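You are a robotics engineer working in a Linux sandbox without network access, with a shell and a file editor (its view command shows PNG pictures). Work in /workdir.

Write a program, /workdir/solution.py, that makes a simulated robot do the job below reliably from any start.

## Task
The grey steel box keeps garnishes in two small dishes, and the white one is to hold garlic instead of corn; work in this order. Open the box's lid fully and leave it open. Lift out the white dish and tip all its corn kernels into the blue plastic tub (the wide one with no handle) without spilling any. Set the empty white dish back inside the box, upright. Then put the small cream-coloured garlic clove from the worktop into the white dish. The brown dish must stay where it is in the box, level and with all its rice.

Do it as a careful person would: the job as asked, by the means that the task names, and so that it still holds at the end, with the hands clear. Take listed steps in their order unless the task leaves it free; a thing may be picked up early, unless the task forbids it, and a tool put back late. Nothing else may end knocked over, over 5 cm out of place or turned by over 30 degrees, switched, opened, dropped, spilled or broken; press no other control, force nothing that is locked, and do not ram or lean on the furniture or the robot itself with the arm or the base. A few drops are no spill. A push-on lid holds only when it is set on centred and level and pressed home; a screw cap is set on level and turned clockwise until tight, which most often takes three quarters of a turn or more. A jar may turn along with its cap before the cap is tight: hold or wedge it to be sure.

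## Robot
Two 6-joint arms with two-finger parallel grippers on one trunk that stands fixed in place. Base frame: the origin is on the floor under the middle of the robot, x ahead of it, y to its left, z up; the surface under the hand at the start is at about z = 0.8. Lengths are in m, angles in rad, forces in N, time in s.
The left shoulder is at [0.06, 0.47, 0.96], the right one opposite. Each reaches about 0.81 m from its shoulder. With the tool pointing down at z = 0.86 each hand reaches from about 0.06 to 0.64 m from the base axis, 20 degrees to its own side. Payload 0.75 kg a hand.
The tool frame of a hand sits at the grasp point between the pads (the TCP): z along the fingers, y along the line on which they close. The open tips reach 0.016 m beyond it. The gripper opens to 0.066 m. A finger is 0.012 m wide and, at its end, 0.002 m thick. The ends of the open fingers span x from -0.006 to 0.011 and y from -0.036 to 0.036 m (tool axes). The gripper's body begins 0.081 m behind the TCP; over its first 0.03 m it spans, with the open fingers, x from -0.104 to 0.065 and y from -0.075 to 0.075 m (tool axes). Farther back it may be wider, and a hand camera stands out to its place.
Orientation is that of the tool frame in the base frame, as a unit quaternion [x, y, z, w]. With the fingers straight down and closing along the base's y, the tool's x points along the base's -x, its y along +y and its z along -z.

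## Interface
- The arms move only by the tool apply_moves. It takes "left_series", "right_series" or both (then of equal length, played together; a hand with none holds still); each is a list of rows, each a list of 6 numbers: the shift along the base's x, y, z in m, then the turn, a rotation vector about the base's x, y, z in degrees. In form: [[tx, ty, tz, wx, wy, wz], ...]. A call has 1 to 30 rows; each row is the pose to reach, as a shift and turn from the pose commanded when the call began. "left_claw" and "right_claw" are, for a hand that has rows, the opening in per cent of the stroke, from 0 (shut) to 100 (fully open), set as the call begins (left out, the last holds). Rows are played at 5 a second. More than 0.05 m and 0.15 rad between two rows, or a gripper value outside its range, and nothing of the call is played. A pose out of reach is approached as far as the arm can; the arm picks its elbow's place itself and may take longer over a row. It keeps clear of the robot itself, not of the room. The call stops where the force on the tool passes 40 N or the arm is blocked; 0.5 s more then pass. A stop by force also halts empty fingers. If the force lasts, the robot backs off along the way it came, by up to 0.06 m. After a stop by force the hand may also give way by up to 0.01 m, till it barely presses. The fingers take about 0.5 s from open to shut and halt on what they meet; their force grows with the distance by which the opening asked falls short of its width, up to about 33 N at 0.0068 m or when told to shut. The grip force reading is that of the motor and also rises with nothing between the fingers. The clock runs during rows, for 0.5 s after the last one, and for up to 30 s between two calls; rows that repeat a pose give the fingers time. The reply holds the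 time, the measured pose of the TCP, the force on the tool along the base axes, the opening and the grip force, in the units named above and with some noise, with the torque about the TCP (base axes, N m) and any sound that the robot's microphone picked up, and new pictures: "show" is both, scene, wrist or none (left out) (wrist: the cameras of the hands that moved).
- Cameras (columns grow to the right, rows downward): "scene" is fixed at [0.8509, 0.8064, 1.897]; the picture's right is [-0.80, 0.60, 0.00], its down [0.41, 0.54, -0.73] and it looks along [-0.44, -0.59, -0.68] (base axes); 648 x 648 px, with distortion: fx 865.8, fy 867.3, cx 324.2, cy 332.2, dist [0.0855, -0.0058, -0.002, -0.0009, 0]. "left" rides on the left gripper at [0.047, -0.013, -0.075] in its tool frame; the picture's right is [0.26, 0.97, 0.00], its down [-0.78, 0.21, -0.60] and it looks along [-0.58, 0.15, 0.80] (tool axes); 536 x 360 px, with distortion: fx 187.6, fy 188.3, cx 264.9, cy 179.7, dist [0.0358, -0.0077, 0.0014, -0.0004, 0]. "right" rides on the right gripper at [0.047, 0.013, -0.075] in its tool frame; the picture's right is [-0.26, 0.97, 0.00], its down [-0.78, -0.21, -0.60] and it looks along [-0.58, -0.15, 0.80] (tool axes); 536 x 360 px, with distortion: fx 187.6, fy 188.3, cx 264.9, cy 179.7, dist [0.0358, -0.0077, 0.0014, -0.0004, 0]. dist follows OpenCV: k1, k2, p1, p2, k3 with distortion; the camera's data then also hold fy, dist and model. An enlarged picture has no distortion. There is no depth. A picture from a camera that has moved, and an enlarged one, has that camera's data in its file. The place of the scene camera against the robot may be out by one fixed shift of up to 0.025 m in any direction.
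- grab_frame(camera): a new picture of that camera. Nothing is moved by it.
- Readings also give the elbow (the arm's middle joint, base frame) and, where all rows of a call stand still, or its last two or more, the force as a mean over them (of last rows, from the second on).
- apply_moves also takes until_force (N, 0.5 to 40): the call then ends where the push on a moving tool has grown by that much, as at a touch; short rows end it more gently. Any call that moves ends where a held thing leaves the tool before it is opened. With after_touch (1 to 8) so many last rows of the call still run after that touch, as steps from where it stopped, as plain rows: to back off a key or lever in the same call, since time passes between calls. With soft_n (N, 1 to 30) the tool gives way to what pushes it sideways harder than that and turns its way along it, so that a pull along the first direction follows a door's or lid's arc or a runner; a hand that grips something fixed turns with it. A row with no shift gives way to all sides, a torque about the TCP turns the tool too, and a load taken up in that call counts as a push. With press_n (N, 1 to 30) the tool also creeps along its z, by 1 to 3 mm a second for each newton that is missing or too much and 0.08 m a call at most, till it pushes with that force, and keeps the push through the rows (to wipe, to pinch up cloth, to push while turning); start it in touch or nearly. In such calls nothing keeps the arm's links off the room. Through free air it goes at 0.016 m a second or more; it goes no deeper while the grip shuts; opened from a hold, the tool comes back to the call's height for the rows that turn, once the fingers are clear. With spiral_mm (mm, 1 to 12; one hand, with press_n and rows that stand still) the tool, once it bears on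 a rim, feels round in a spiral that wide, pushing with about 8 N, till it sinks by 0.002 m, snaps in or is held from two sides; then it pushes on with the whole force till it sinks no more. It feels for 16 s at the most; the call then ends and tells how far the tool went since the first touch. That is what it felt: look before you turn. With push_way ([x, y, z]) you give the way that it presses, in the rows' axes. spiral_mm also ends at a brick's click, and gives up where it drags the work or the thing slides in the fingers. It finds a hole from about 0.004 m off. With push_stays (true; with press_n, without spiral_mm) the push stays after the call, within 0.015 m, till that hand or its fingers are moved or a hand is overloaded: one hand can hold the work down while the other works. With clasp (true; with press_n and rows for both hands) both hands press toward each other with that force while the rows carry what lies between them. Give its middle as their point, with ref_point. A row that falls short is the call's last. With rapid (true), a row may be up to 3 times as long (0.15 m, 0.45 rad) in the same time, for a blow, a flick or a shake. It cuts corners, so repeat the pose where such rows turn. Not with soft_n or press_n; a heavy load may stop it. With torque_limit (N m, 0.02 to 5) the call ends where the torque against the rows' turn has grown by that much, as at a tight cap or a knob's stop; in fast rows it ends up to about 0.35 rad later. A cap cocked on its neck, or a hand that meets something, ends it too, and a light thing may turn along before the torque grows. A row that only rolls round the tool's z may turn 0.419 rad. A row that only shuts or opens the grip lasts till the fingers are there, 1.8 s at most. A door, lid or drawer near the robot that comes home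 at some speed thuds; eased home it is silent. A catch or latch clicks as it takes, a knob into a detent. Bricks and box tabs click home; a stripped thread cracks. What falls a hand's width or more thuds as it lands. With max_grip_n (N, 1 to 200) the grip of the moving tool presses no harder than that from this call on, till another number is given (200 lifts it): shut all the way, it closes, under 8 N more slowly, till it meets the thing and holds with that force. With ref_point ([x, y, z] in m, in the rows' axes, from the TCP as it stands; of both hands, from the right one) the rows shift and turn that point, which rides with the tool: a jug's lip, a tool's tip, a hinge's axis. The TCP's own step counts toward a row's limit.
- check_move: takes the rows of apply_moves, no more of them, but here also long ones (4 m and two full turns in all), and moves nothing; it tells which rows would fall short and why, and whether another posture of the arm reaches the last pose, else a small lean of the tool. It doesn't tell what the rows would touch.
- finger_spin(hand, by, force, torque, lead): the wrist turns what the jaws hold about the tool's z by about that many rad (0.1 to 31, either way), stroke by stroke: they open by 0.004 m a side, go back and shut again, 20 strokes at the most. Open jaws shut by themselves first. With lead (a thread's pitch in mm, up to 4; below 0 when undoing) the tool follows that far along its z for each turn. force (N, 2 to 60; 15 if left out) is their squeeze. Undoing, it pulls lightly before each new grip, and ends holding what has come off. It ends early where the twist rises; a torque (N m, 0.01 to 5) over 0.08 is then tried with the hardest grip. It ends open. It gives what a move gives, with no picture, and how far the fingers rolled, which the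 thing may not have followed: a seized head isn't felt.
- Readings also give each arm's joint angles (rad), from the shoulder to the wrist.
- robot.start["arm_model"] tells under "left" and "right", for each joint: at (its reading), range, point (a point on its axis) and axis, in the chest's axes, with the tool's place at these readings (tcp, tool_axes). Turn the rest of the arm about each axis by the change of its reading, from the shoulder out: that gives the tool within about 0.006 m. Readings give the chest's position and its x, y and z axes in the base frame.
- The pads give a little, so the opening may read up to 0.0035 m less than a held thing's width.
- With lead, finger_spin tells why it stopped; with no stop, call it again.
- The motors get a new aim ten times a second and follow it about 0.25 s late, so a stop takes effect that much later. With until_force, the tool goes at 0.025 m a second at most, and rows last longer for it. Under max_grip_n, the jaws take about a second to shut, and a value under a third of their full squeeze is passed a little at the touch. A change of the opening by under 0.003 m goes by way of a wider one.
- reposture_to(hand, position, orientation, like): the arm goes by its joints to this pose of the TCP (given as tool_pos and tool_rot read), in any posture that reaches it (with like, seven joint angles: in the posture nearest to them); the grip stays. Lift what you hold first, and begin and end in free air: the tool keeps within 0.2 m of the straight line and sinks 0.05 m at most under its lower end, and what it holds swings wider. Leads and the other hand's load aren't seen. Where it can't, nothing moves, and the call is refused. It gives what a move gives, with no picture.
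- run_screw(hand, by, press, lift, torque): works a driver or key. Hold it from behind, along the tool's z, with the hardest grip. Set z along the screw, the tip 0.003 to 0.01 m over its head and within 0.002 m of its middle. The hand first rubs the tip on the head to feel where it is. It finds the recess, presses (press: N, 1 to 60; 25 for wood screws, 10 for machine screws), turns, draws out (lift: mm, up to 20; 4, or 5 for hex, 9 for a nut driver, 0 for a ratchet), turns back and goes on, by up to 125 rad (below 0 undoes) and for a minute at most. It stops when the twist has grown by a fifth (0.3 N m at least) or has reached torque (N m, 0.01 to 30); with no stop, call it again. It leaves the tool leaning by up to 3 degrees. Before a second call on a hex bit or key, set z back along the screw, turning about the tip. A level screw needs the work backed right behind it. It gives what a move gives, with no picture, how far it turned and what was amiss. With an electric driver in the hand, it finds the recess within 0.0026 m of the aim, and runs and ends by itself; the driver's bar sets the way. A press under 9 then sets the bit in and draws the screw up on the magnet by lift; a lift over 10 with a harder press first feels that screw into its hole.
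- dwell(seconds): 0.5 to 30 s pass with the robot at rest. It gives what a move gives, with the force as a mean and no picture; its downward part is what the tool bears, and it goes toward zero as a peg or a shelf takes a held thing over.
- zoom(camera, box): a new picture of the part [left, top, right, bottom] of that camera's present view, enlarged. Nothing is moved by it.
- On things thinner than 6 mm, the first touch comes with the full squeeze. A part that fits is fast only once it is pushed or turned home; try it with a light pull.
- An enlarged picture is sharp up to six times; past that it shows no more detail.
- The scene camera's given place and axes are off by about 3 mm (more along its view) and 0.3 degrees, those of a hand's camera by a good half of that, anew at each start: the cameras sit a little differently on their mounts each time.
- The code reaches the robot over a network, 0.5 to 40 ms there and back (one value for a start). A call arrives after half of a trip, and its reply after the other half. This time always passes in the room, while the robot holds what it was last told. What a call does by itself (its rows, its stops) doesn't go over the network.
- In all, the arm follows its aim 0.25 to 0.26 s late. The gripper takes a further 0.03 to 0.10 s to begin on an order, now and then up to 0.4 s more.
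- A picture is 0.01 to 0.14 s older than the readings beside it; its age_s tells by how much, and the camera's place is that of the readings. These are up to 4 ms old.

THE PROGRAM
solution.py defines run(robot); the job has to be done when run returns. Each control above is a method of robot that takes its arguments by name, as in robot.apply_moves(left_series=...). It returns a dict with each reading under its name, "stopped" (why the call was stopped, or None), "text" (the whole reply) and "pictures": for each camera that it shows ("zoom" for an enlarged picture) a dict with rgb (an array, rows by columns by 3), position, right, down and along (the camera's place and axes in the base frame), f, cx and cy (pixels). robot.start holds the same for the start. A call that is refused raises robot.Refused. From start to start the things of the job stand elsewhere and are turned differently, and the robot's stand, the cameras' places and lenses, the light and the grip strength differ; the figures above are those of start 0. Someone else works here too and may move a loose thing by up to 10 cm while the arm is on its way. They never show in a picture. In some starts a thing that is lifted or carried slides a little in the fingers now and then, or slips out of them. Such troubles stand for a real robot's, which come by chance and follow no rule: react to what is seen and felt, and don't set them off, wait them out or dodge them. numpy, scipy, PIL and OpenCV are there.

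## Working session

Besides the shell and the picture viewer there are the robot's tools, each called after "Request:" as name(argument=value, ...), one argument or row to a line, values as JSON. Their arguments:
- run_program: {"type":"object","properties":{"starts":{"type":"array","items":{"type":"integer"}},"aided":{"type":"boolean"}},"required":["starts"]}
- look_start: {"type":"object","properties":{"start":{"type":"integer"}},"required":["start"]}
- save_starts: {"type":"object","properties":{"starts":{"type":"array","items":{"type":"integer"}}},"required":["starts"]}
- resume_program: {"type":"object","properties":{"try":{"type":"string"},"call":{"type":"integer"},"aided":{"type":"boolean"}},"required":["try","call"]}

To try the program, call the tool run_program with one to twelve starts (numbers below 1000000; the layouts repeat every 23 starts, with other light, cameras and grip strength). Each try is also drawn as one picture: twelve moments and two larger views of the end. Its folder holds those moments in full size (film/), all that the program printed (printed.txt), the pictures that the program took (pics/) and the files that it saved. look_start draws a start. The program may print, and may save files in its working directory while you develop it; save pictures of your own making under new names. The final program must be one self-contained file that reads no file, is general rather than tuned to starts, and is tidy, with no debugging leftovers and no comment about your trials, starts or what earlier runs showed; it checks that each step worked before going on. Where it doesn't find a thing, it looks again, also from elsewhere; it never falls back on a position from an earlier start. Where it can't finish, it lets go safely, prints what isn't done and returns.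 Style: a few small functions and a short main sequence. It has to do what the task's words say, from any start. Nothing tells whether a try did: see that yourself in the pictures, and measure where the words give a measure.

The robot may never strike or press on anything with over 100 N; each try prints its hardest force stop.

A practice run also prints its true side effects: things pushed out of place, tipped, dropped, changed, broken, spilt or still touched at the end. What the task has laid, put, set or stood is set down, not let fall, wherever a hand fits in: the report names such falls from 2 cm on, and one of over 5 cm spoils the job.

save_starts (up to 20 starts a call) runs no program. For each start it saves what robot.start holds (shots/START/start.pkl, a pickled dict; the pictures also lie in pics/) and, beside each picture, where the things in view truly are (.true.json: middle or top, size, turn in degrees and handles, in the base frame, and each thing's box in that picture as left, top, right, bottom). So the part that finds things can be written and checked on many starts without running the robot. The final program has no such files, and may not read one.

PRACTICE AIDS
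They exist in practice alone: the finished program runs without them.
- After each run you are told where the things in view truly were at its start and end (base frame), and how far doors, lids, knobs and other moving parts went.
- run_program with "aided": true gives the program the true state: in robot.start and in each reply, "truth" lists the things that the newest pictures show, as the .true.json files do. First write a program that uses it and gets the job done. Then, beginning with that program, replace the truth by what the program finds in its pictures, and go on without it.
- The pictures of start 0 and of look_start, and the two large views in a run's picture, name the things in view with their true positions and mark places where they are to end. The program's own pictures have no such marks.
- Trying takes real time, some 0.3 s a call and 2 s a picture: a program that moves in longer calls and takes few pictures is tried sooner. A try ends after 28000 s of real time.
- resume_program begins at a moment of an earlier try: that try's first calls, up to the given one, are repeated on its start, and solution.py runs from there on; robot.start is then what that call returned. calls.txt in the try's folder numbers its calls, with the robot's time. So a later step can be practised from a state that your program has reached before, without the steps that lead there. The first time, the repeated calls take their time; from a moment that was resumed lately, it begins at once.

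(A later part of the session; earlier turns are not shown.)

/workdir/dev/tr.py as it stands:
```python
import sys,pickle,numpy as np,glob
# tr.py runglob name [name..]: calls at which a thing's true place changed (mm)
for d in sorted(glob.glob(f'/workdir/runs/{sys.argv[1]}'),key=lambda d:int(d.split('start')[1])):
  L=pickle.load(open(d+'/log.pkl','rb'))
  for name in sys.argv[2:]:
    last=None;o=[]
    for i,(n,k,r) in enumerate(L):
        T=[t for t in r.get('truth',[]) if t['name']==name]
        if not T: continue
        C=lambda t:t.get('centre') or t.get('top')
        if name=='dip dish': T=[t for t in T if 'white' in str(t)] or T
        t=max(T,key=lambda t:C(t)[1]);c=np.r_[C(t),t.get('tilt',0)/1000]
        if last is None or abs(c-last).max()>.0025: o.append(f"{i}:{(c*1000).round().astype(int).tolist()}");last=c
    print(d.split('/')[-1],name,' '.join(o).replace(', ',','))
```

```bash
cd /workdir/dev; cat p2_hand.py
```

```text
# ---------------------------------------------------------------- planning

def shifted(pose, shift):
    return pose + np.r_[shift, 0, 0, 0]


def drawn_back(pose, distance):
    return shifted(pose, orientation(pose).apply([0, 0, -distance]))


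def raised(pose, height):
    return shifted(pose, up(height))


def padded(pose):
    """The pose that has the middle of the fingers' pads where the given one has the TCP."""
    return shifted(pose, -orientation(pose).apply(PADS))


def in_box(box, point):
    """A point given in the box's own frame, in the base frame."""
    return box[:3] + about("z", box[3]).apply(point)


def path(poses, step):
    """The rows that lead from the first pose through the others."""
    rows = []
    for a, b in zip(poses, poses[1:]):
        count = max(norm(b[:3] - a[:3]) / step, np.abs(b[3:] - a[3:]).sum() / 8, 1)
        rows += list(np.linspace(a, b, int(np.ceil(count)) + 1)[1:])
    return rows


def gripper(width):
    """Points on the fingers, the rail, the camera mounts and the wrist, in the tool frame."""
    rail = product((-0.03, 0, 0.03), np.linspace(-0.075, 0.075, 11), (-0.081, -0.12))
    mounts = product(np.linspace(-0.104, 0.065, 12), (-0.03, 0, 0.03), (-0.081, -0.12))
    wrist = rings((0.045, -0.16), (0.045, -0.2), (0.045, -0.24))[::3]
    return np.vstack([finger(-1, width), finger(1, width), list(rail), list(mounts), wrist])


def outside(points, low, high):
    gap = np.maximum(np.array(low) - points, points - high)
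    return norm(np.maximum(gap, 0), axis=1) + np.minimum(gap.max(axis=1), 0)


def room_in_tub(pose, body, tub):
    """The least distance from the body to the wall of the tub that it reaches into."""
    points = orientation(pose).apply(body) + pose[:3] - tub[:3]
    wall = np.interp(points[:, 2], (0, TUB_HEIGHT), (TUB_FOOT_RADIUS, TUB_RADIUS)) - 0.002
    return np.maximum(wall - norm(points[:, :2], axis=1), points[:, 2] - TUB_HEIGHT).min()


def clearance(poses, body, box, vessels):
    """The least distance from the body to the open box, the things behind it, the stand and round vessels."""
    points = np.vstack([orientation(pose).apply(body) + pose[:3] for pose in poses])
    local = about("z", -box[3]).apply(points - box[:3])
    inner = BOX_HALF - 0.003
    walls = np.maximum(outside(local, [*-BOX_HALF, -1], [*BOX_HALF, BOX_WALL]),
                       -outside(local, [*-inner, -1], [*inner, 1]))
    hook = outside(local, [-0.123, -0.055, 0.015], [-0.09, 0.015, 0.05])
    behind = outside(local, [BOX_HALF[0], -1, 0], [1, 1, 0.25])
    stand = outside(points, [-1, -1, 0], [STAND_EDGE, 1, STAND_TOP])
    rounds = [np.maximum(norm(points[:, :2] - place[:2], axis=1) - thing.shape[:, 0].max(),
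                         points[:, 2] - place[2] - thing.shape[:, 2].max()) for thing, place in vessels]
    return np.min([walls, hook, behind, stand, *rounds])


# ---------------------------------------------------------------- one arm

class Hand:
    """One arm with its gripper and camera."""

    def __init__(self, robot, side):
        self.robot, self.side = robot, side
        self.shoulder = np.add(robot.start["arm_model"][side]["point"][1], robot.start["chest position"])
        self.read(robot.start)
        self.pose, self.commanded = np.r_[self.position, 0, 0, 0], self.rotation
        self.white = None
        self.load = None
        self.berth = None

    def read(self, reply):
        self.position = np.array(reply[self.side + "_tool_pos"])
        self.rotation = Rotation.from_quat(reply[self.side + "_tool_rot"])
        self.width = reply[self.side + "_grip_width"]

    def span(self, pose):
        """The line from the shoulder to the wrist."""
        return drawn_back(pose, WRIST_TO_TCP)[:3] - self.shoulder

    def reaches(self, *poses):
        """Whether the arm can take these poses well inside its length and its wrist's ranges."""
        poses = np.array(poses)
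        tool = orientation(poses.T)
        span = poses[:, :3] - tool.apply(up(WRIST_TO_TCP)) - self.shoulder
        length = norm(span, axis=1)
        if length.max() > ARM_LENGTH - 0.022 or length.min() < 0.23:
            return False
        slope = np.degrees(np.arcsin(span[:, 2] / length) - np.arccos(length / ARM_LENGTH))
        wrist = about("ZY", np.c_[bearing(span.T), 90 - slope]).inv() * tool
        twist, bend, spin = np.abs(wrist.as_euler("ZYZ", degrees=True)).T
        return twist.max() < 130 and bend.min() > 15 and bend.max() < 120 and spin.max() < 165

    def within_reach(self, pose):
        """The pose, drawn in on the level if the arm is too short for it."""
        span = self.span(pose)
        excess = norm(span[:2]) - np.sqrt((ARM_LENGTH - 0.011) ** 2 - span[2] ** 2)
        return shifted(pose, -max(excess, 0) * direction(bearing(span)))

    def play(self, rows, **options):
        """Play rows in one call. Returns how many were done, and what stopped the rest."""
        series, turn = [], self.commanded
        for row in rows:
            wanted = (orientation(row) * turn.inv()).as_rotvec()
            turn = Rotation.from_rotvec(wanted * 0.145 / max(norm(wanted), 0.145)) * turn
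            series.append([*(row - self.pose)[:3], *(turn * self.commanded.inv()).as_rotvec(degrees=True)])
        try:
            reply = self.robot.apply_moves(**{self.side + "_series": np.array(series).tolist()}, **options)
        except self.robot.Refused as refusal:
            raise Failure(f"a move was refused ({refusal})") from refusal
        self.read(reply)
        if not reply["stopped"] and "out of reach" not in reply["text"]:
            self.pose, self.commanded = rows[-1], turn
            return len(rows), None
        done = np.argmin([norm(row[:3] - self.position) + 0.2 * (orientation(row) * self.rotation.inv()).magnitude()
                          for row in rows])
        self.pose, self.commanded = np.r_[self.position, rows[done][3:]], self.rotation
        if "left the tool" in reply["text"]:
            self.load = None
            raise Failure(f"what the {self.side} hand held slipped out")
        return done, reply["stopped"] or "out of reach"

    def claw(self, opening):
        return {} if opening is None else {self.side + "_claw": 100 * opening / FULL_OPENING}

    def move(self, *poses, step=0.03, opening=None):
        """Go through the poses. The joints' friction can pass for a touch, so it takes several stops to end it."""
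        rows = [self.within_reach(row) for row in path([self.pose, *poses], step)]
        stops = 0
        while rows:
            done, trouble = self.play(rows[:22], **self.claw(opening))
            rows = rows[done:]
            if trouble:
                stops, rows = stops + 1, path([self.pose, *rows], step)
            if stops > 3:
                raise Failure(f"the {self.side} hand was held up ({trouble})")

    def glide(self, pose, way=None):
        """Come down on a line, along the fingers if no way is given, in short steps that each make up
        for the soft arm's straying. A touch ends it and is eased. Returns the height that is left."""
        way = orientation(pose).apply(up(1)) if way is None else way
        free_lead = self.pose[:3] - self.position
        for _ in range(25):
            rest, height = (pose[:3] - self.position) @ way, self.position[2]
            if rest < 0.001:
                break
            step = min(np.clip(0.3 * rest, 0.0035, 0.012), rest)
            self.play([shifted(pose, self.pose[:3] - self.position - (rest - step) * way)])
            lead = self.pose[:3] - self.position
            if (self.position[2] - height) / way[2] > 0.7 * step:
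                free_lead = lead
            elif (lead - free_lead)[2] / way[2] > (1.7 if rest < 0.02 else 2.7) * step:
                self.play([np.r_[self.position + free_lead + up(0.002), pose[3:]]])
                break
        return self.position[2] - pose[2]

    def grip(self, opening, force=200):
        self.play([self.pose] * (5 if force > 8 else 10), max_grip_n=force, **self.claw(opening))

    def hold(self, points, berth):
        """Note the held thing: points round it, as seen from the TCP at the pose where it can be set down."""
        self.load, self.berth = orientation(berth).inv().apply(points - berth[:3]), berth

    def release(self):
        self.grip(max(self.width + 0.01, PINCH_OPENING))
        self.load = None
        self.move(drawn_back(self.pose, LIFT), step=0.015)

    def set_down(self):
        self.move(raised(self.berth, CARRY), raised(self.berth, 0.08), step=0.02)
        for _ in range(2):
            if self.glide(raised(self.berth, -0.003), way=up(-1)) < 0.012:
                break
        self.release()

    def fingertips(self):
        """The height of the lowest point of the fingers."""
        return self.position[2] + self.rotation.apply(gripper(self.width))[:, 2].min()

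    def travel(self, pose, opening=None):
        """Go to a pose by way of a height that clears the tub and the box."""
        ends = [np.r_[p[:2], max(p[2], TRAVEL_HEIGHT), p[3:]] for p in (self.pose, pose)]
        self.move(*ends, pose, opening=opening)

    def park(self):
        side = np.sign(self.shoulder[1])
        self.travel(np.array([0.3, 0.38 * side, 1.1, -20 * side, 0, 0]))

    def vantage(self, point, distance):
        """The most upright pose that points the fingers at a point from a distance."""
        heading = bearing(point - self.shoulder)
        poses = [drawn_back(np.r_[point, heading, lean, heading], distance) for lean in range(0, 65, 5)]
        return next((pose for pose in poses if self.reaches(pose)), poses[-1])

    def look(self):
        picture = self.robot.grab_frame(camera=self.side)["pictures"][self.side]
        parts = [finger(-1, self.width), finger(1, self.width)] + ([] if self.load is None else [self.load])
        view = View(picture, self.position, [self.rotation.apply(p) + self.position for p in parts])
        if self.white is None:
            self.white = view.worktop_tone()
        view.tone -= self.white
        return view

    def search(self, thing, near, within, distance, views=5, allowed=None):
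        """Look for a thing from above where it should be, and if need be from round about."""
        for dx, dy in ((0, 0), (-0.06, 0), (0.07, 0), (-0.03, 0.12), (-0.03, -0.12))[:views]:
            point = np.array([near[0] + dx, near[1] + dy, thing.foot + thing.shape[:, 2].max()])
            self.travel(self.vantage(point, distance))
            if self.load is None and self.width < FULL_OPENING - 0.005:
                self.grip(FULL_OPENING)
            place = self.look().find(thing, near, within, allowed)
            if place is not None:
                return place
        raise Failure(f"{thing.name} was not found")

    def home_in(self, thing, place, offset, opening=None, distances=(0.085, 0.05, 0.028)):
        """Approach a pose that is fixed to a thing, and look for the thing again from each distance."""
        self.travel(drawn_back(shifted(offset, place[:3]), distances[0]), opening=opening)
        for distance in distances:
            if distance < distances[0]:
                self.glide(drawn_back(shifted(offset, place[:3]), distance))
            seen = self.look().find(thing, place, 3 * thing.step)
            if seen is None or norm(seen[:2] - place[:2]) > 0.035:
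                raise Failure(f"{thing.name} is no longer where it was")
            place = seen
        return place
```

```bash
cd /workdir/dev; cat p3_job.py; cat p9_dev.py
```

```text
# ---------------------------------------------------------------- the lid

def on_lid(box, point, angle):
    """Where a point, given in the box's frame with the lid shut, is with the lid opened by the angle."""
    return in_box(box, HINGE + about("y", angle).apply(point - HINGE))


def at_handle(box, angle):
    return drawn_back(np.r_[on_lid(box, HANDLE, angle), 90 + box[3], 25, 0], 0.004)


def under_lid(box, angle):
    return np.r_[on_lid(box, HINGE + [-0.14, 0.08, 0], angle), box[3] - 28, 57, 0]


def take_handle(hand, box):
    """Grip the lid's handle. Returns the box's place as this hand sees it."""
    seen = hand.search(BOX, box, 0.12, 0.22)
    seen = hand.home_in(BOX, seen, shifted(at_handle(seen, 0), -seen[:3]), distances=[0.08])
    if norm(seen[:2] - box[:2]) > 0.035:
        raise Failure("the box is no longer where it was")
    hand.move(drawn_back(at_handle(seen, 0), 0.04), opening=0.04)
    hand.glide(at_handle(seen, 0))
    hand.grip(0, force=15)
    if not 0.002 < hand.width < 0.014:
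        raise Failure("the lid's handle was missed")
    return seen


def open_lid(left, right, job):
    """The right hand raises the lid by its handle, then the left one swings it over from beneath."""
    job.box = left.search(BOX, left.search(BOX, [0.43, -0.1], 0.16, 0.24), 0.04, 0.2)
    left.park()
    box = take_handle(right, job.box)
    arc = [at_handle(box, angle) for angle in range(0, 49, 4)]
    entry = under_lid(job.box, 30)
    right.move(*arc[1:])
    if right.width < 0.002:
        raise Failure("the lid's handle slipped out")
    left.move(shifted(entry, [-0.08, 0.06, 0.1]), shifted(entry, [-0.05, 0.02, 0.01]), opening=0)
    left.move(entry, under_lid(job.box, 36), step=0.015)
    right.grip(0.025)
    right.move(shifted(right.pose, [0.01, -0.02, 0.05]))
    right.park()
    left.move(*[under_lid(job.box, angle) for angle in np.linspace(36, 91, 16)[1:]])
    left.move(shifted(left.pose, [-0.12, 0.04, 0.04]), opening=FULL_OPENING)
    corn = left.search(CORN, in_box(job.box, [0, 0.03, 0]), (0.06, 0.11), 0.19)
    job.to_middle = about("z", job.box[3]).apply([0, np.sign(job.box[1] - corn[1]) * DISH_OFF_MIDDLE, 0])
    note_home(job, left.search(DISH, corn, 0.024, 0.17))


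def note_home(job, dish):
    """Take the white dish's place as its own, and place the box and the brown dish by it."""
    job.dish = job.home = dish
    job.box = np.r_[dish[:3] + job.to_middle - up(BOX_FLOOR), job.box[3]]
    job.brown_dish = dish[:3] + 2 * job.to_middle


# ---------------------------------------------------------------- the corn

def best_of(options, what):
    """The entry with the highest merit among (merit, entry) pairs."""
    if not options:
        raise Failure(f"{what} is out of reach")
    return max(options, key=itemgetter(0))[1]


def plan_pinch(hand, job):
    """A pose, relative to the foot of the dish at its place, with one finger inside the rim and one outside."""
    toward = bearing(job.home[:3] - hand.shoulder)
    body = gripper(PINCH_OPENING)
    options = []
    for side, lean, veer in product(range(156, 200, 8), range(12, 36, 3), (-15, 0, 15, 30)):
        rim = PINCH_RADIUS * direction(side) + up(DISH_HEIGHT + PINCH_ABOVE_RIM)
        pinch = np.r_[rim, toward + veer, lean, toward + veer - side + 270]
        pose = shifted(pinch, job.home[:3])
        if hand.reaches(pose, raised(pose, 0.05)):
            room = clearance([pose], body, job.box, [(TUB, job.tub)])
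            outward_lean = -lean * np.cos(np.radians(toward + veer - side))
            options.append((min(room, job.pinch_room) - 0.0004 * abs(outward_lean - DISH_WALL_SLOPE), pinch))
    return best_of(options, DISH.name)


def adapt_pinch(hand, pinch, opening, job):
    """The pinch, turned and rocked to fit where the dish has fallen. The pads rock the dish along as they shut."""
    straight = pinch[5] - pinch[3] + bearing(job.dish[:3] - hand.shoulder)
    pads = pinch[:3] + orientation(pinch).apply(PADS)
    body = gripper(opening)
    in_tub = job.dish_seen_as is DISH_IN_TUB
    options = []
    for turn, rock in product(straight + np.arange(-150, 151, 15), range(-40, 41, 5)):
        heading, pitch, roll = (about("z", turn) * orientation(pinch) * about("x", rock)).as_euler("ZYZ", degrees=True)
        heading -= 360 * np.round((heading - roll - pinch[3] + pinch[5] - turn) / 360)
        offset = padded(np.r_[about("z", turn).apply(pads), heading, 180 - pitch, roll])
        pose = shifted(offset, job.dish[:3])
        if hand.reaches(pose, raised(pose, 0.05)):
            room = clearance([pose], body, job.box, [(DISH, job.brown_dish)] + ([] if in_tub else [(TUB, job.tub)]))
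            room = min(room, room_in_tub(pose, body, job.tub)) if in_tub else room
            options.append((min(room, 0.008) - 0.0002 * abs(rock) - 0.00001 * abs(turn), offset))
    return best_of(options, DISH.name)


def take_dish(hand, job):
    """Lift the dish by its rim. Returns the hand's pose relative to the foot of the level dish."""
    pinch = plan_pinch(hand, job)
    at_home = norm(job.dish[:2] - job.home[:2]) < 0.02
    opening = 2 * PINCH_OPENING if job.dish_seen_as is DISH_ON_WORKTOP else PINCH_OPENING
    offset = pinch if at_home else adapt_pinch(hand, pinch, opening, job)
    job.dish = hand.home_in(job.dish_seen_as, job.dish, offset, opening)
    if hand.glide(shifted(offset, job.dish[:3])) > 0.005:
        job.pinch_room += 0.005
        raise Failure("the fingers did not get down to the dish")
    hand.grip(0)
    if not THINNEST_GRIP < hand.width < 0.014:
        raise Failure("the dish's rim was missed")
    if at_home:
        note_home(job, job.dish)
    hand.hold(DISH.shape * [1.15, 1.15, 1] + job.home[:3], shifted(pinch, job.home[:3]))
    hand.move(raised(hand.pose, CARRY), step=0.012)
    return pinch


def pouring_poses(pinch, tub, heading):
    """Poses that tip the held dish about its far lip over the middle of the tub."""
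    lip = orientation(pinch).inv().apply(DISH_RADIUS * direction(pinch[3]) + up(DISH_HEIGHT) - pinch[:3])
    poses = []
    for tip, ahead, height in POUR:
        pose = np.r_[tub[:3] + ahead * direction(heading) + up(TUB_HEIGHT + height), heading, pinch[4] - tip, pinch[5]]
        poses.append(shifted(pose, -orientation(pose).apply(lip)))
    return poses


def plan_pour(hand, pinch, job):
    """The direction in which the dish is tipped with the most room."""
    straight = pinch[5] + bearing(job.tub[:3] - hand.shoulder)
    body = gripper(0.004)
    options = []
    for heading in straight + np.arange(-160, 161, 5):
        poses = pouring_poses(pinch, job.tub, heading)
        if hand.reaches(*poses):
            way = path([hand.pose, poses[0]], 0.02)[::2]
            room = min(clearance(path(poses, 0.03), body, job.box, [(TUB, job.tub)]),
                       clearance(way, np.vstack([body, hand.load]), job.box, [(TUB, job.tub)]))
            options.append((min(room, 0.025) - 0.00005 * abs(heading - hand.pose[3]), heading))
    return best_of(options, TUB.name)


def tub_stays(hand, job):
    """Look at the tub again, and tell whether it still stands where it did."""
    seen = hand.look().find(TUB, job.tub, 0.12)
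    if seen is None:
        raise Failure("the tub is no longer where it was")
    moved, job.tub = norm(seen[:2] - job.tub[:2]), seen
    return moved < 0.02


def pour(hand, pinch, job):
    for _ in range(4):
        heading = plan_pour(hand, pinch, job)
        hand.move(pouring_poses(pinch, job.tub, heading)[0], step=0.02)
        if tub_stays(hand, job):
            break
    else:
        raise Failure("the tub does not stand still")
    *tipping, tipped = pouring_poses(pinch, job.tub, heading)
    hand.move(*tipping, step=0.02)
    hand.move(*[tipped + [0, 0, 0, 0, swing, 0] for swing in (0, 6, 0, 6, 0, 0, 0)], step=0.005)
    hand.move(*tipping[::-1])


def find_dish(hand, job):
    """Find the white dish in the box or, should it have fallen, in the tub or on the worktop."""
    def in_the_open(spot):
        return np.any(np.abs(spot[:2] - job.box[:2]) > BOX_HALF + 0.03) and norm(spot[:2] - job.tub[:2]) > 0.08

    places = [(DISH, job.home, 0.048, None), (DISH_IN_TUB, job.tub, 0.012, None),
              (DISH_ON_WORKTOP, (job.home + job.tub) / 2 - [0.04, 0, 0, 0], (0.132, 0.18), in_the_open)]
    for views, (thing, near, within, allowed) in product((1, 5), places):
        with suppress(Failure):
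            job.dish, job.dish_seen_as = hand.search(thing, near, within, 0.15, views, allowed), thing
            return
    raise Failure("the white dish was not found")


def holds_corn(hand, job):
    """Find the white dish, see that it stands upright, and tell whether there is corn in it."""
    find_dish(hand, job)
    if job.dish[2] < DISH.foot - 0.016:
        raise Failure("the white dish lies upside down")
    return hand.look().yellow_area(job.dish) > 15e-6


def empty_dish(left, right, job):
    job.tub = left.search(TUB, [0.4, 0.22], 0.2, 0.22)
    full = holds_corn(left, job)
    pinch = take_dish(left, job)
    if full:
        pour(left, pinch, job)
    left.set_down()
    if holds_corn(left, job) or job.dish_seen_as is not DISH:
        raise Failure("the white dish is not back in the box and empty")


# ---------------------------------------------------------------- the garlic

def reach_options(hand, point, opening, box, vessels):
    """Poses with the fingers' pads at a point, as (merit, pose): roomy, upright and with level fingertips."""
    toward = bearing(point - hand.shoulder)
    body = gripper(opening)
    options = []
    for lean, veer, spin in product((0, 10, 20, 30, 40), range(-60, 90, 30), range(-120, 150, 30)):
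        pose = padded(np.r_[point, toward + veer, lean, veer + spin])
        if (lean or not veer) and hand.reaches(pose, raised(pose, 0.05)):
            slant = abs(orientation(pose).apply([0, 1, 0])[2])
            room = clearance([pose], body, box, vessels)
            stretch = max(norm(hand.span(pose)) - 0.55, 0)
            merit = min(room, 0.016) - 0.0002 * lean - 0.03 * slant - 0.3 * stretch - 0.00001 * abs(spin)
            options.append((merit, pose))
    return options


def plan_garlic(hands, garlic, job):
    """The hand that best takes the garlic and brings it into the dish, and its two poses relative to them."""
    vessels = [(TUB, job.tub), (DISH, job.brown_dish), (DISH, job.dish)]
    options = []
    for hand in hands:
        picks = reach_options(hand, garlic[:3] + up(GARLIC_MIDDLE), GARLIC_OPENING, job.box, vessels)
        drops = reach_options(hand, job.dish[:3] + up(DISH_BOTTOM + GARLIC_MIDDLE), 0.026, job.box, vessels[:2])
        if picks and drops:
            (pick_merit, pick), (drop_merit, drop) = (max(found, key=itemgetter(0)) for found in (picks, drops))
            plan = hand, shifted(pick, -garlic[:3]), shifted(drop, -job.dish[:3])
            options.append((2 * pick_merit + drop_merit, plan))
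    return best_of(options, GARLIC.name)


def take_garlic(hand, garlic, pick):
    """Feel for the worktop with the garlic between the open fingers, see that it lies right, and lift it."""
    thing = GARLIC
    for _ in range(TRIES):
        garlic = hand.home_in(thing, garlic, pick, GARLIC_OPENING)
        hand.glide(drawn_back(shifted(pick, garlic[:3]), -0.01))
        thing = GARLIC._replace(foot=np.clip(hand.fingertips(), WORKTOP - 0.006, WORKTOP + 0.006))
        garlic = hand.look().find(thing, garlic, 0.018)
        if garlic is None:
            raise Failure("the garlic is no longer where it was")
        astray = hand.rotation.inv().apply(garlic[:3] + up(GARLIC_MIDDLE) - hand.position) - PADS
        if abs(astray[0]) < 0.004 and abs(astray[1]) < 0.007 and hand.fingertips() < thing.foot + 0.003:
            break
        hand.move(drawn_back(hand.pose, LIFT))
    else:
        raise Failure("the fingers did not get round the garlic")
    hand.grip(0, force=7)
    if not 0.008 < hand.width < 0.026:
        raise Failure("the garlic was missed")
    hand.hold(GARLIC.shape + garlic[:3], np.r_[hand.position, pick[3:]])
    hand.move(drawn_back(hand.pose, LIFT), step=0.015)


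def garlic_in_dish(hand, job):
    job.dish = hand.search(DISH, job.dish, 0.036, 0.15)
    return hand.look().find(GARLIC._replace(foot=job.dish[2] + DISH_BOTTOM), job.dish, 0.024) is not None


def add_garlic(left, right, job):
    def in_the_open(spot):
        return all(norm(spot[:2] - place[:2]) > radius
                   for place, radius in ((job.tub, 0.055), (job.dish, 0.04), (job.brown_dish, 0.045)))

    if garlic_in_dish(left, job):
        return
    garlic = left.search(GARLIC, [0.34, 0.05], (0.13, 0.33), 0.25, allowed=in_the_open)
    hand, pick, drop = plan_garlic((left, right), garlic, job)
    if hand is right:
        left.park()
    garlic = hand.search(GARLIC, garlic, 0.03, 0.15, allowed=in_the_open)
    take_garlic(hand, garlic, pick)
    job.dish = hand.home_in(DISH, job.dish, drop, distances=(0.085, 0.042))
    for _ in range(2):
        if hand.glide(shifted(drop, job.dish[:3])) < 0.01:
            break
    hand.release()
    if not garlic_in_dish(hand, job):
        raise Failure("the garlic is not in the white dish")


# ---------------------------------------------------------------- the job

def withdraw(*hands):
    for hand in hands:
        with suppress(Failure):
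            if hand.load is not None:
                hand.set_down()
        with suppress(Failure):
            if hand.width < 0.05:
                hand.grip(max(hand.width + 0.012, 0.02))
            hand.load = None
            hand.park()


def run(robot):
    hands = Hand(robot, "left"), Hand(robot, "right")
    job = SimpleNamespace(pinch_room=0.011)
    steps = [(open_lid, "open the lid"), (empty_dish, "empty the white dish into the tub"),
             (add_garlic, "put the garlic into the white dish")]
    withdraw(*hands)
    for number, (step, _) in enumerate(steps):
        for _ in range(TRIES):
            try:
                step(*hands, job)
                break
            except Failure as failure:
                print(f"Trouble: {failure}")
                withdraw(*hands)
        else:
            print("Not done:", "; ".join(name for _, name in steps[number:]))
            return
    withdraw(*hands)


# ================= dev wrapper
import pickle, builtins, traceback
np.set_printoptions(precision=4, suppress=True, linewidth=200)
def print(*a):
    with open('mylog.txt', 'a') as f: builtins.print(*a, file=f)
    if a and isinstance(a[0], str) and a[0][:1].isupper(): builtins.print(*a)
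class Rec:
    def __init__(s, robot):
        s.r = robot; s.log = [('start', {}, robot.start)]; s.start = robot.start; s.Refused = robot.Refused
    def __getattr__(s, n):
        def f(**k):
            rep = getattr(s.r, n)(**k); s.log.append((n, k, rep)); _S['n'] = len(s.log)-1; _S['rep'] = rep; return rep
        return f
    def save(s):
        out = []
        for n, k, rep in s.log:
            rep = dict(rep); rep['pictures'] = {c: {a: b for a, b in p.items() if a != 'rgb'} for c, p in (rep.get('pictures') or {}).items()}
            out.append((n, k, rep))
        pickle.dump(out, open('log.pkl', 'wb')); pickle.dump(_S['finds'], open('finds.pkl', 'wb'))
_S = {'n': 0, 'finds': []}
_run, _move, _find, _look = run, Hand.move, View.find, Hand.look
def _m(s, *p, **k):
    try: return _move(s, *p, **k)
    finally:
        r = _S['rep']
        print(_S['n'], s.side[0], 't%.0f' % r['t'], 'to', np.round(p[-1][:3], 4), np.round(p[-1][3:]), 'err', ((s.position-p[-1][:3])*1000).round(1), 'F', np.round(r[s.side+'_ft_force']), 'w', s.width, r['stopped'] or '', 'REACH '+r['text'].split('out of reach')[1][:150] if 'out of reach' in r['text'] else '')
def _l(s):
    v = _look(s); v.n = _S['n']; v.white = s.white; v.side = s.side; v.truth = _S['rep'].get('truth'); v.last = None
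    v.im = (np.exp(v.tone+s.white)-4).clip(0, 255).astype(np.uint8); v.im[~v.free] //= 2
    cv2.imwrite('v%03d.jpg' % v.n, v.im[:240, :, ::-1]); return v
def _f(v, thing, near, within, *a, **k):
    v.last = None; r = _find(v, thing, near, within, *a, **k)
    if v.last: cv2.polylines(v.im, [cv2.convexHull(np.int32(np.clip(v.pixels(v.last[2]), -3000, 3000)*16))], True, (0, 255, 0) if r is not None else (255, 0, 0), 1, cv2.LINE_AA, 4)
    cv2.imwrite('v%03d.jpg' % v.n, v.im[:240, :, ::-1])
    nm = {'the box': 'cash box', 'the tub': 'plastic tub', 'the garlic': 'garlic clove'}.get(thing.name, 'dip dish')
    T = [np.r_[t['centre'][:2], t['foot_top_z'][0]] for t in (v.truth or []) if t['name'] == nm and 'centre' in t]
    e = None if r is None or not T else (min((r[:3]-t for t in T), key=norm)*1000).round(1)
    print('  see', v.n, v.side[0], thing.name, r, 'vs truth', e, v.last and np.round([v.last[0], *(v.last[1] or (0,0))], 2).tolist())
    _S['finds'].append(dict(n=v.n, thing=thing.name, near=near, within=within, r=r, white=v.white, free=np.packbits(v.free), tcp=v.tcp, side=v.side))
    return r
_fit, _con = View.fit, View.contrast
def _ft(v, *a):
    r = _fit(v, *a); v.pts = r[1]; return r
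def _c(v, total, points):
    m = _con(v, total, points)
    if points is getattr(v, 'pts', None): v.last = (0, m, points)
    return m
View.fit, View.contrast = _ft, _c
_best, _ya = best_of, View.yellow_area
def best_of(options, what):
    if options: m = max(options, key=lambda o: o[0]); print('best', what, round(m[0]*1000, 1), [np.round(x, 3) for x in m[1][1:]] if isinstance(m[1], tuple) else np.round(m[1], 3))
    return _best(options, what)
def _y(v, d):
    a = _ya(v, d); print('yellow', round(a*1e6)); return a
View.yellow_area = _y
_glide, _grip, _play = Hand.glide, Hand.grip, Hand.play
def _p(s, rows, **k):
    p0 = s.pose[:3]-s.position
    r = _play(s, rows, **k); _S.setdefault('steps', []).append(((s.position-rows[-1][:3]+p0)*1000).round().astype(int).tolist())
    if r[1]: print('Stop', _S['n'], r[1][:62]) if 0 else print('stop', _S['n'], r[1][:70])
    return r
def _g(s, pose, **k):
    _S['steps'] = []; r = _glide(s, pose, **k)
    print(_S['n'], s.side[0], 'glide', np.round(pose[:3], 4), 'err', ((s.position-pose[:3])*1000).round(1), 'w', s.width, str(_S['steps']).replace(' ', '').replace('],[', ' ')); return r
def _gr(s, o, **k):
    p = s.position; _grip(s, o, **k); print(_S['n'], s.side[0], 'grip', round(o, 3), 'w', s.width, 'moved', ((s.position-p)*1000).round(1))
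Hand.glide, Hand.grip, Hand.play = _g, _gr, _p
np.set_printoptions(legacy="1.25")
Hand.move, View.find, Hand.look = _m, _f, _l
_RESUME = None
def run(robot):
    robot = Rec(robot)
    if _RESUME:
        global open_lid
        robot.start = dict(robot.start, arm_model={s: {'point': [0, [.06, y, 0]]} for s, y in (('left', .47), ('right', -.47))})
        robot.start['chest position'] = [0, 0, .96]
        _S['rep'] = robot.start
        def open_lid(left, right, job):
            job.box = np.array([0, 0, 0, _RESUME[3]]); job.to_middle = about('z', job.box[3]).apply([0, -DISH_OFF_MIDDLE, 0]); note_home(job, np.array(_RESUME))
        _init = Hand.__init__
        def init(s, robot, side):
            _init(s, robot, side); h, p, r = s.rotation.as_euler('ZYZ', degrees=True)
            if side == 'left' and p < 175 and abs(r-40) > 90: h, p, r = h+180, 360-p, (r+360) % 360-180
            h -= 360*np.round((h-r+60)/360); s.pose = np.r_[s.position, h, 180-p, r]
        Hand.__init__ = init
        if len(_RESUME) > 4:
            h = Hand(robot, 'left'); h.move(h.pose + _RESUME[4]); del _RESUME[4:]
            robot.start = dict(robot.start, **{k: v for k, v in _S['rep'].items() if k.startswith('left')})
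    try: _run(robot)
    except Exception: builtins.print(traceback.format_exc()[-700:])
    finally: robot.save()
```

```bash
cd /workdir; ls runs/029_start113; cat runs/029_start113/printed.txt; grep -n "Trouble" runs/029_start113/mylog.txt; cat dev/lg.sh; sh dev/lg.sh 029_start113 "slipped out" 60 10 | cut -c1-260
```

```text
calls.txt
film
film.png
finds.pkl
log.pkl
mylog.txt
pics
printed.txt
solution.py
v004.jpg
v006.jpg
v009.jpg
v011.jpg
v030.jpg
v032.jpg
v034.jpg
v036.jpg
v037.jpg
v039.jpg
v048.jpg
v054.jpg
v069.jpg
v071.jpg
v072.jpg
v074.jpg
v081.jpg
v088.jpg
v100.jpg
v102.jpg
v103.jpg
v105.jpg
v113.jpg
v119.jpg
v139.jpg
v141.jpg
v143.jpg
v145.jpg
v146.jpg
v148.jpg
Trouble: what the left hand held slipped out
Trouble: the fingers did not get down to the dish
Trouble: the left hand was held up (stopped in row 9 (left hand): the force on the tool passed its limit at 40 N (the readings are from after the stop); the commanded pose is now the measured one)
Trouble: the white dish is no longer where it was
Not done: empty the white dish into the tub; put the garlic into the white dish
42:Trouble: what the left hand held slipped out
62:Trouble: the fingers did not get down to the dish
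90:Trouble: the left hand was held up (stopped in row 9 (left hand): the force on the tool passed its limit at 40 N (the readings are from after the stop); the commanded pose is now the measured one)
110:Trouble: the white dish is no longer where it was
# lg.sh run pattern after [before]
grep -m1 -B${4:-0} -A$3 "$2" /workdir/runs/$1/mylog.txt | sed -e 's/  */ /g; s/\[ /[/g; s/ \]/]/g; s/the //; s/vs truth/e/; s/0\.\([0-9]\)/.\1/g' | cut -c1-170
best white dish 5.9 [-.041 .006 .033 -66.989 24. 31.011]
38 l t72 to [.4232 -.0295 .9175] [-67. 24. 31.] err [-1.7 3.7 6.] F [3. -4. 5.] w .0167 
 see 39 l white dish [.4789 -.0642 .8041 -3.1154] e [-4.1 .8 .1] [.0, -.08, -.67]
47 l glide [.4299 -.0397 .8827] err [-1.2 -.6 .2] w .0167 [[-3,1,-5 0,0,-1 0,1,0 0,1,0 1,1,-1 1,0,-1 0,0,1 -1,-1,0]]
 see 48 l white dish [.4801 -.0616 .8097 -.7235] e [-2.9 3.4 5.7] [.0, -.14, -.78]
53 l glide [.4345 -.0453 .8683] err [1.1 -.4 1.1] w .0167 [[-3,-1,0 1,-2,1 0,-1,2 1,-1,2 1,0,1]]
 see 54 l white dish [.4798 -.0617 .8082 -.8535] e [-3.2 3.3 4.2] [.0, -.1, -.76]
60 l glide [.4387 -.0559 .8412] err [-.1 .1 .8] w .0167 [[1,2,-1 -2,4,-4 0,-1,0 0,1,0 0,-1,0 0,0,1]]
61 l grip 0 w .0039 moved [.1 -.9 1.1]
62 l t93 to [.442 -.0632 .971] [-67. 24. 31.] err [-7. 1.1 -38.8] F [5. -6. 6.] w .0004 stopped in row 11 (left hand): held thing left the tool; the commanded pose is now
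Trouble: what left hand held slipped out
63 l grip .02 w .02 moved [.7 2.4 -28.5]
64 l t99 to [.3 .38 1.1] [-20. 0. 0.] err [3.9 -5.2 -1.7] F [12. -5. 7.] w .02 
65 r grip .037 w .0367 moved [-2.8 -2.5 .3]
66 r t102 to [.3 -.38 1.1] [20. 0. 0.] err [-.4 2.2 1.3] F [-4. -0. -4.] w .0367 
67 l t104 to [.4 .22 1.11] [-36. 0. -36.] err [2.1 1.5 -.3] F [-15. 12. -12.] w .02 
68 l grip .066 w .0661 moved [.2 -.2 .2]
 see 69 l tub [.4273 .2254 .794 -.328] e [4.3 1.4 -6.] [.0, .76, .01]
70 l t110 to [.4405 -.0119 .9689] [-52. 25. -52.] err [-1.1 .6 -5.8] F [-15. 20. -4.] w .0661 
 see 71 l white dish [.4408 -.0628 .8067 -2.3173] e [1.8 -.8 2.7] [.0, -.17, -.66]
yellow 2135
best white dish 5.9 [-.041 .006 .033 -66.722 24. 31.278]
best white dish -.8 [-.032 .026 .033 -98.181 24. 31.278]
73 l t116 to [.4137 -.0022 .9174] [-98. 24. 31.] err [-1.1 -.6 4.2] F [3. -5. 6.] w .0168 
 see 74 l white dish [.4407 -.0598 .8006 -2.2116] e [1.7 2.2 -3.4] [.0, -.24, -.75]
80 l glide [.4115 -.0133 .8793] err [-.4 -.4 -.1] w .0168 [[-1,0,0 2,2,-1 -2,2,-4 1,0,-2 0,0,0 0,0,0]]
 see 81 l white dish [.4393 -.0609 .8032 -.8584] e [.3 1.1 -.8] [.0, -.21, -.62]
87 l glide [.4089 -.0232 .8618] err [2.7 -.3 6.2] w .0168 [[0,1,-2 0,0,1 1,0,2 2,0,2 2,-1,2 -5,0,-7]]
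 see 88 l white dish [.44 -.0617 .8042 .5498] e [1. .3 .2] [.0, -.23, -.58]
93 l glide [.4079 -.0353 .8372] err [4.4 5.4 24.7] w .0169 [[4,1,6 5,0,5 6,-1,6 5,0,7 -22,0,-23]]
Trouble: fingers did not get down to the dish
94 l grip .029 w .0286 moved [.9 0. 1.]
95 l t138 to [.3 .38 1.1] [-20. 0. 0.] err [4.1 -3.6 -3.1] F [9. -5. 4.] w .0287 
96 r grip .049 w .0488 moved [.9 -.2 .5]
97 r t141 to [.3 -.38 1.1] [20. 0. 0.] err [.4 2. 1.7] F [3. 1. 6.] w .0488 
98 l t143 to [.4 .22 1.11] [-36. 0. -36.] err [-.3 .6 -1.9] F [-15. 12. -13.] w .0287 
99 l grip .066 w .0661 moved [0. .2 .3]
 see 100 l tub [.4261 .226 .7942 .3144] e [3.1 2. -5.8] [.0, .76, .01]
101 l t149 to [.4405 -.0119 .9689] [-52. 25. -52.] err [2. 3.6 -5.9] F [-15. 20. -2.] w .0661 
 see 102 l white dish [.4358 -.0608 .8062 1.3162] e [1.8 -.8 2.2] [.0, -.06, -.57]
yellow 2180
best white dish 5.9 [-.041 .006 .033 -66.722 24. 31.278]
best white dish -.8 [-.041 .007 .033 -68.437 24. 31.278]
104 l t154 to [.3822 -.0217 .9168] [-68. 24. 31.] err [.5 1.7 -7.3] F [9. -10. 3.] w .0169 
 see 105 l white dish [.4352 -.06 .806 -1.977] e [1.2 -0. 2.] [.0, -.23, -.64]
112 l glide [.3868 -.0341 .8846] err [-1.9 2. -3.9] w .0169 [[-2,3,4 1,-1,0 1,-1,2 1,-2,2 0,0,0 -1,1,0 -2,2,-4]]
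 see 113 l white dish [.434 -.0568 .8045 -1.2558] e [0. 3.2 .5] [.0, -.18, -.56]
118 l glide [.3889 -.0392 .8631] err [.5 .4 -.2] w .0169 [[-1,1,-1 0,-1,-1 0,0,1 0,1,-1 0,0,0]]
 see 119 l white dish [.4326 -.0548 .8128 .4961] e [-1.4 5.2 8.8] [.0, -.19, -.57]
124 l glide [.3917 -.0478 .8458] err [-.7 -.2 -.4] w .0169 [[0,1,0 0,1,-1 0,0,0 -1,-1,-1 -1,0,0]]
125 l grip 0 w .0081 moved [-.4 -1.4 -.2]
126 l t178 to [.3928 -.0521 .9804] [-68. 24. 31.] err [-2.4 3.9 -6.3] F [2. -1. -19.] w .0074 
best tub 22.3 -122.411
stop 127 stopped in row 2 (left hand): force on the tool passed its limit a
stop 128 stopped in row 3 (left hand): force on the tool passed its limit a
stop 129 stopped in row 3 (left hand): force on the tool passed its limit a
stop 130 stopped in row 9 (left hand): force on the tool passed its limit a
130 l t184 to [.3966 .2457 .9536] [-122. 9. 31.] err [-7.5 -267.6 -59.9] F [-18. 26. -10.] w .0056 stopped in row 9 (left hand): force on the tool passed its limit at 40 
Trouble: left hand was held up (stopped in row 9 (left hand): the force on the tool passed its limit at 40 N (the readings are from after the stop); the commanded pose is
131 l t186 to [.4387 -.0559 .9212] [-67. 24. 31.] err [.7 -7.6 -.5] F [16. -21. 3.] w .0 
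133 l grip .02 w .0195 moved [-2.5 -1.9 .1]
134 l t193 to [.3 .38 1.1] [-20. 0. 0.] err [5.4 -3.5 16.4] F [11. -6. 7.] w .0199 
135 r grip .061 w .0606 moved [-.6 0. -.6]
136 r t196 to [.3 -.38 1.1] [20. 0. 0.] err [-.2 2. 1.1] F [-2. 0. -3.] w .0606 
137 l t198 to [.4 .22 1.11] [-36. 0. -36.] err [1.7 .2 16.9] F [-15. 13. -15.] w .0199 
138 l grip .066 w .0654 moved [-.4 .1 .1]
 see 139 l tub [.4279 .2259 .794 -.5297] e [4.9 1.9 -6.] [.0, .76, .01]
140 l t206 to [.4405 -.0119 .9689] [-52. 25. -52.] err [1.1 .2 1.5] F [-14. 19. -4.] w .0654 
 see 141 l white dish None e None None
142 l t208 to [.4279 .2259 .983] [-34. 0. -34.] err [4.5 -4. 5.5] F [16. -11. 2.] w .0654 
 see 143 l white dish None e None None
```

View /workdir/runs/029_start113/film.png

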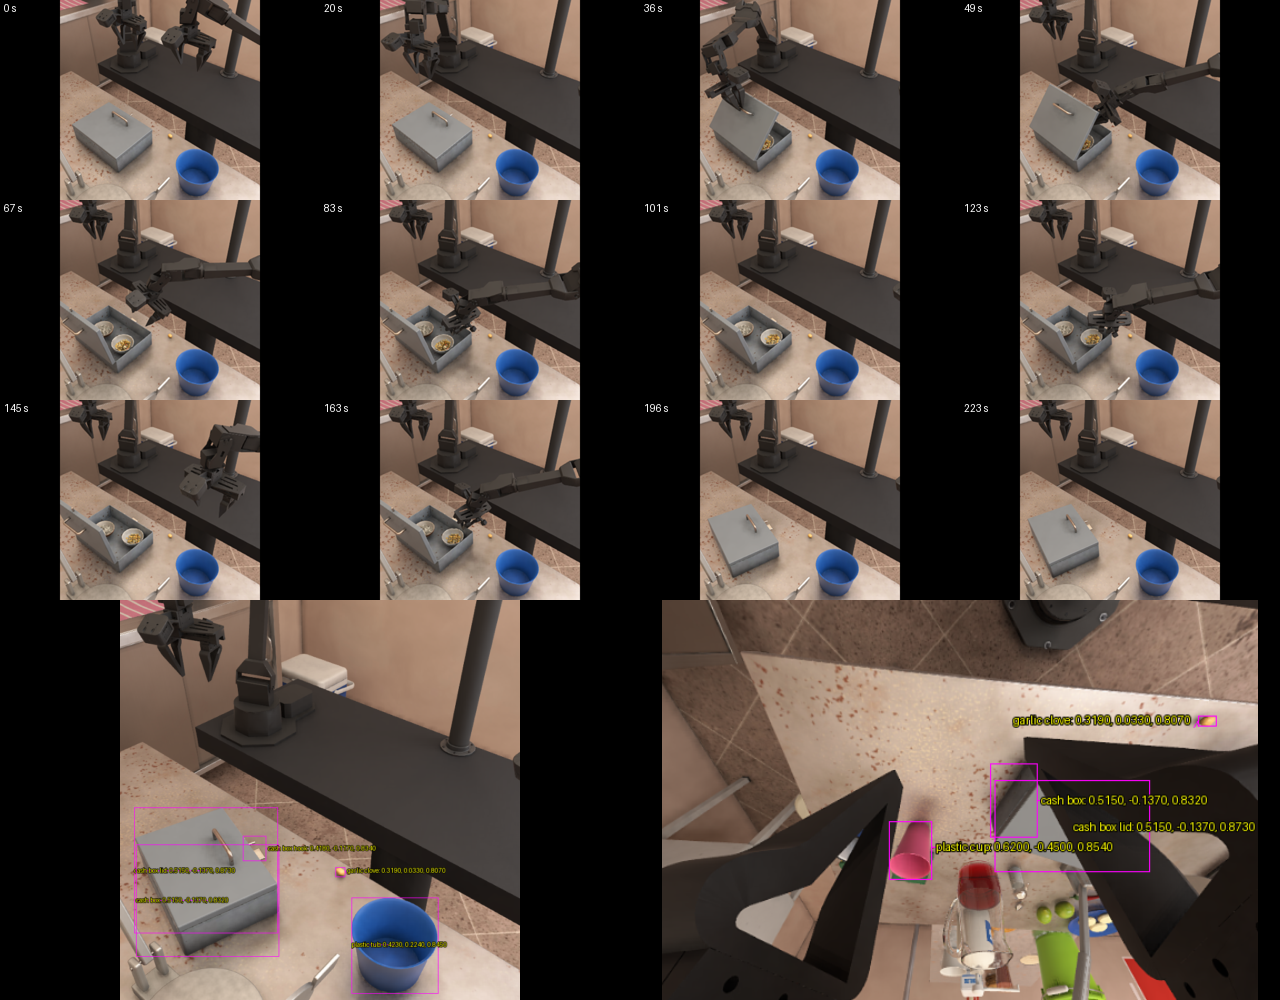

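```bash
cd /workdir/dev; python tr.py '029_start113' 'dip dish' 'cash box' | tail -40; cat show.py; cd ../runs/029_start113; python ../../dev/show.py /tmp/a.png 3 1.0 v071.jpg v088.jpg v102.jpg v119.jpg v141.jpg v143.jpg
```

```text
029_start113 dip dish 30:[483,-65,819,0] 61:[480,-63,819,0] 62:[439,-62,819,0] 93:[436,-61,819,0] 125:[436,-57,820,2] 126:[433,-51,886,18] 127:[432,-31,868,12] 128:[434,-34,843,6] 129:[433,-32,819,0] 130:[437,-24,853,9] 131:[551,-89,819,0] 132:[558,-92,819,0] 133:[570,-97,819,0]
029_start113 cash box 0:[480,-120,832,0] 28:[483,-120,832,0] 30:[483,-120,804,0] 54:[483,-120,832,0] 69:[483,-120,804,0] 93:[480,-119,804,0] 126:[466,-113,849,0] 127:[461,-110,836,0] 128:[462,-119,847,6] 129:[461,-116,833,0] 130:[457,-106,855,9] 131:[498,-131,832,0] 132:[504,-132,804,0] 133:[515,-137,804,0] 139:[515,-137,832,0]
import sys
from common import *
# show.py out cols scale files...
ims=[cv2.imread(f)[:,:,::-1].copy() for f in sys.argv[4:]]
for i,f in zip(ims,sys.argv[4:]): cv2.putText(i,f.split('/')[-1][:-4],(4,16),0,.55,(0,255,0),1,cv2.LINE_AA)
sheet(ims,int(sys.argv[2]),sys.argv[1],float(sys.argv[3]))
```

View /tmp/a.png

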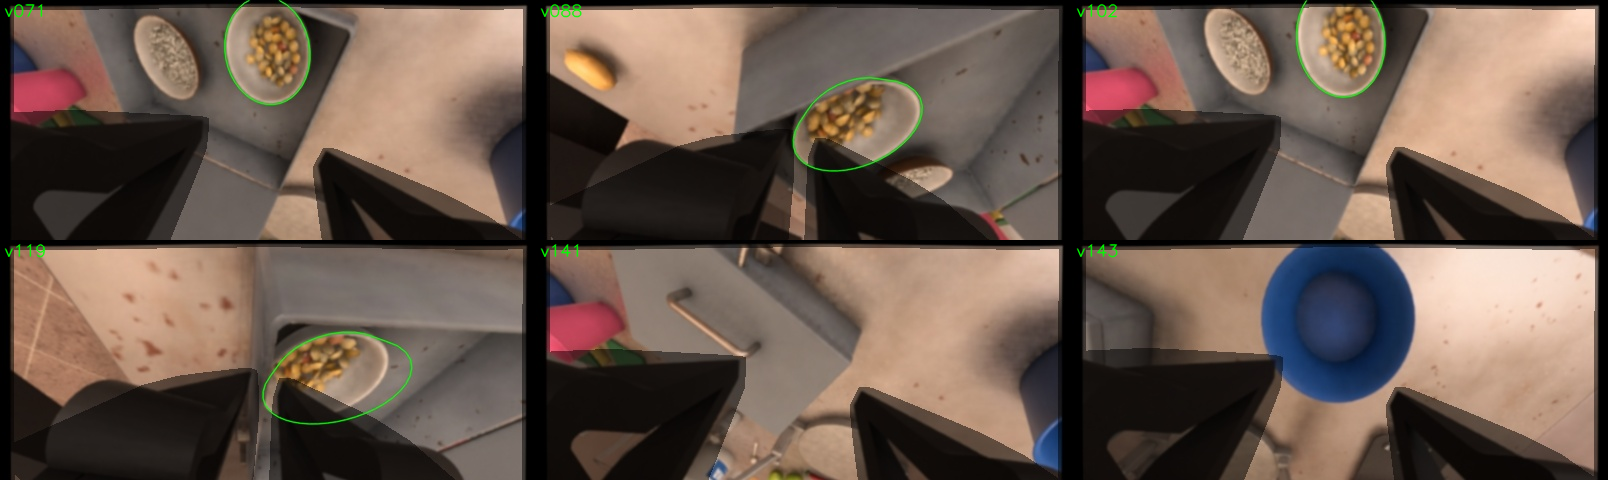

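```bash
cd /workdir/dev; cat tr.py; cat lib1.py; cat t2.py; cat slip.py; cat res.sh; cat mk.sh
```

```text
import sys,pickle,numpy as np,glob
# tr.py runglob name [name..]: calls at which a thing's true place changed (mm)
for d in sorted(glob.glob(f'/workdir/runs/{sys.argv[1]}'),key=lambda d:int(d.split('start')[1])):
  L=pickle.load(open(d+'/log.pkl','rb'))
  for name in sys.argv[2:]:
    last=None;o=[]
    for i,(n,k,r) in enumerate(L):
        T=[t for t in r.get('truth',[]) if t['name']==name]
        if not T: continue
        C=lambda t:t.get('centre') or t.get('top')
        if name=='dip dish': T=[t for t in T if 'white' in str(t)] or T
        t=max(T,key=lambda t:C(t)[1]);c=np.r_[C(t),t.get('tilt',0)/1000]
        if last is None or abs(c-last).max()>.0025: o.append(f"{i}:{(c*1000).round().astype(int).tolist()}");last=c
    print(d.split('/')[-1],name,' '.join(o).replace(', ',','))
from common import *
import os
exec(open('/workdir/dev/core.py').read())
np.set_printoptions(precision=3,suppress=True,linewidth=200)
class Run:
    """Rebuilds the views of a logged run."""
    def __init__(s,d):
        s.d=d if d[0]=='/' else '/workdir/runs/'+d
        s.L=pickle.load(open(s.d+'/log.pkl','rb'));s.F=pickle.load(open(s.d+'/finds.pkl','rb'))
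        s.files={}
        for side in('left','right'):
            fs=sorted(glob.glob(f'{s.d}/pics/*_{side}.png'))
            ns=[i for i,(n,k,r) in enumerate(s.L) if side in r['pictures']]
            s.files.update({(n,side):f for n,f in zip(ns,fs)})
    def view(s,f,white=None):
        p=loadpic(s.files[f['n'],f['side']]);v=View(p,f['tcp'],[])
        v.free=np.unpackbits(f['free']).reshape(360,536)>0;v.rgb=p['rgb']
        if white is not None: v.tone-=white
        return v
    def white(s,side):
        return s.view([f for f in s.F if f['side']==side][0]).worktop_tone()
    def truth(s,n,name):
        return [t for t in s.L[n][2].get('truth',[]) if t['name']==name and 'centre' in t]
def runs(pat): return [Run(d) for d in sorted(glob.glob('/workdir/runs/'+pat),key=lambda d:int(d.split('start')[1]))]
from lib1 import *
import sys,builtins
class Fake:
    def __init__(s,st): s.start=st
out=[]
def print(*a): out.append(a)
for s in range(23):
    T=truth(s);L=Hand(Fake(start(s)),'left');R=Hand(Fake(start(s)),'right')
    g=lambda n:np.r_[T[n]['centre'][:2],.8,0]
    job=SimpleNamespace(pinch_room=.011,box=g('cash box'),tub=g('plastic tub'));job.dish=job.box+[0,.058,.008,0];job.brown_dish=job.box+[0,-.058,.004,0]
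    line=f'{s} box{(job.box[:2]*100).round().astype(int)} tub{(job.tub[:2]*100).round().astype(int)}'
    try:
        o=plan_pinch(L,job);line+=f' | side {bearing(o)%360:.0f} {o[3:].round().astype(int)} room {clearance([shifted(o,job.dish[:3])],gripper(PINCH_OPENING),job.box,[(TUB,job.tub)])*1000:.0f}'
        L.pose=raised(shifted(o,job.dish[:3]),CARRY);L.load=orientation(o).inv().apply(DISH.shape*[1.15,1.15,1]-o[:3])
        h=plan_pour(L,o,job);line+=f' pour {h:.0f} {clearance(pouring_poses(o,job.tub,h),gripper(.004),job.box,[(TUB,job.tub)])*1000:.0f}'
    except Failure as e: line+=str(e)
    builtins.print(line)
import pickle,numpy as np,sys
L=pickle.load(open('/workdir/runs/'+sys.argv[1]+'/log.pkl','rb'))
np.set_printoptions(precision=3,suppress=True,linewidth=200)
for i,(n,k,r) in enumerate(L):
    if 'left the tool' in r.get('text',''):
        s_='left' if 'left_series' in k else 'right'
        for j in range(i-int(sys.argv[2]),i+2):
            n,k,r=L[j]
            if n=='apply_moves' and s_+'_series' in k:
                s=np.array(k[s_+'_series'])
                print(j,len(s),s[-1].round(3),r['t'],r[s_+'_tool_pos'],r[s_+'_grip_width'],r[s_+'_gripper_force'],r[s_+'_ft_force'],(r['stopped'] or '')[:30], [l for l in r['text'].split('\n') if 'sound' in l or 'heard' in l or 'microphone' in l])
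sh /workdir/dev/mk.sh; sed -i "s/^_RESUME = None/_RESUME = $1/" /workdir/solution.py
cd /workdir/dev; cat p1_see.py p2_hand.py p3_job.py > core.py; cat core.py p9_dev.py > ../solution.py; python -m pyflakes core.py 2>/dev/null
```

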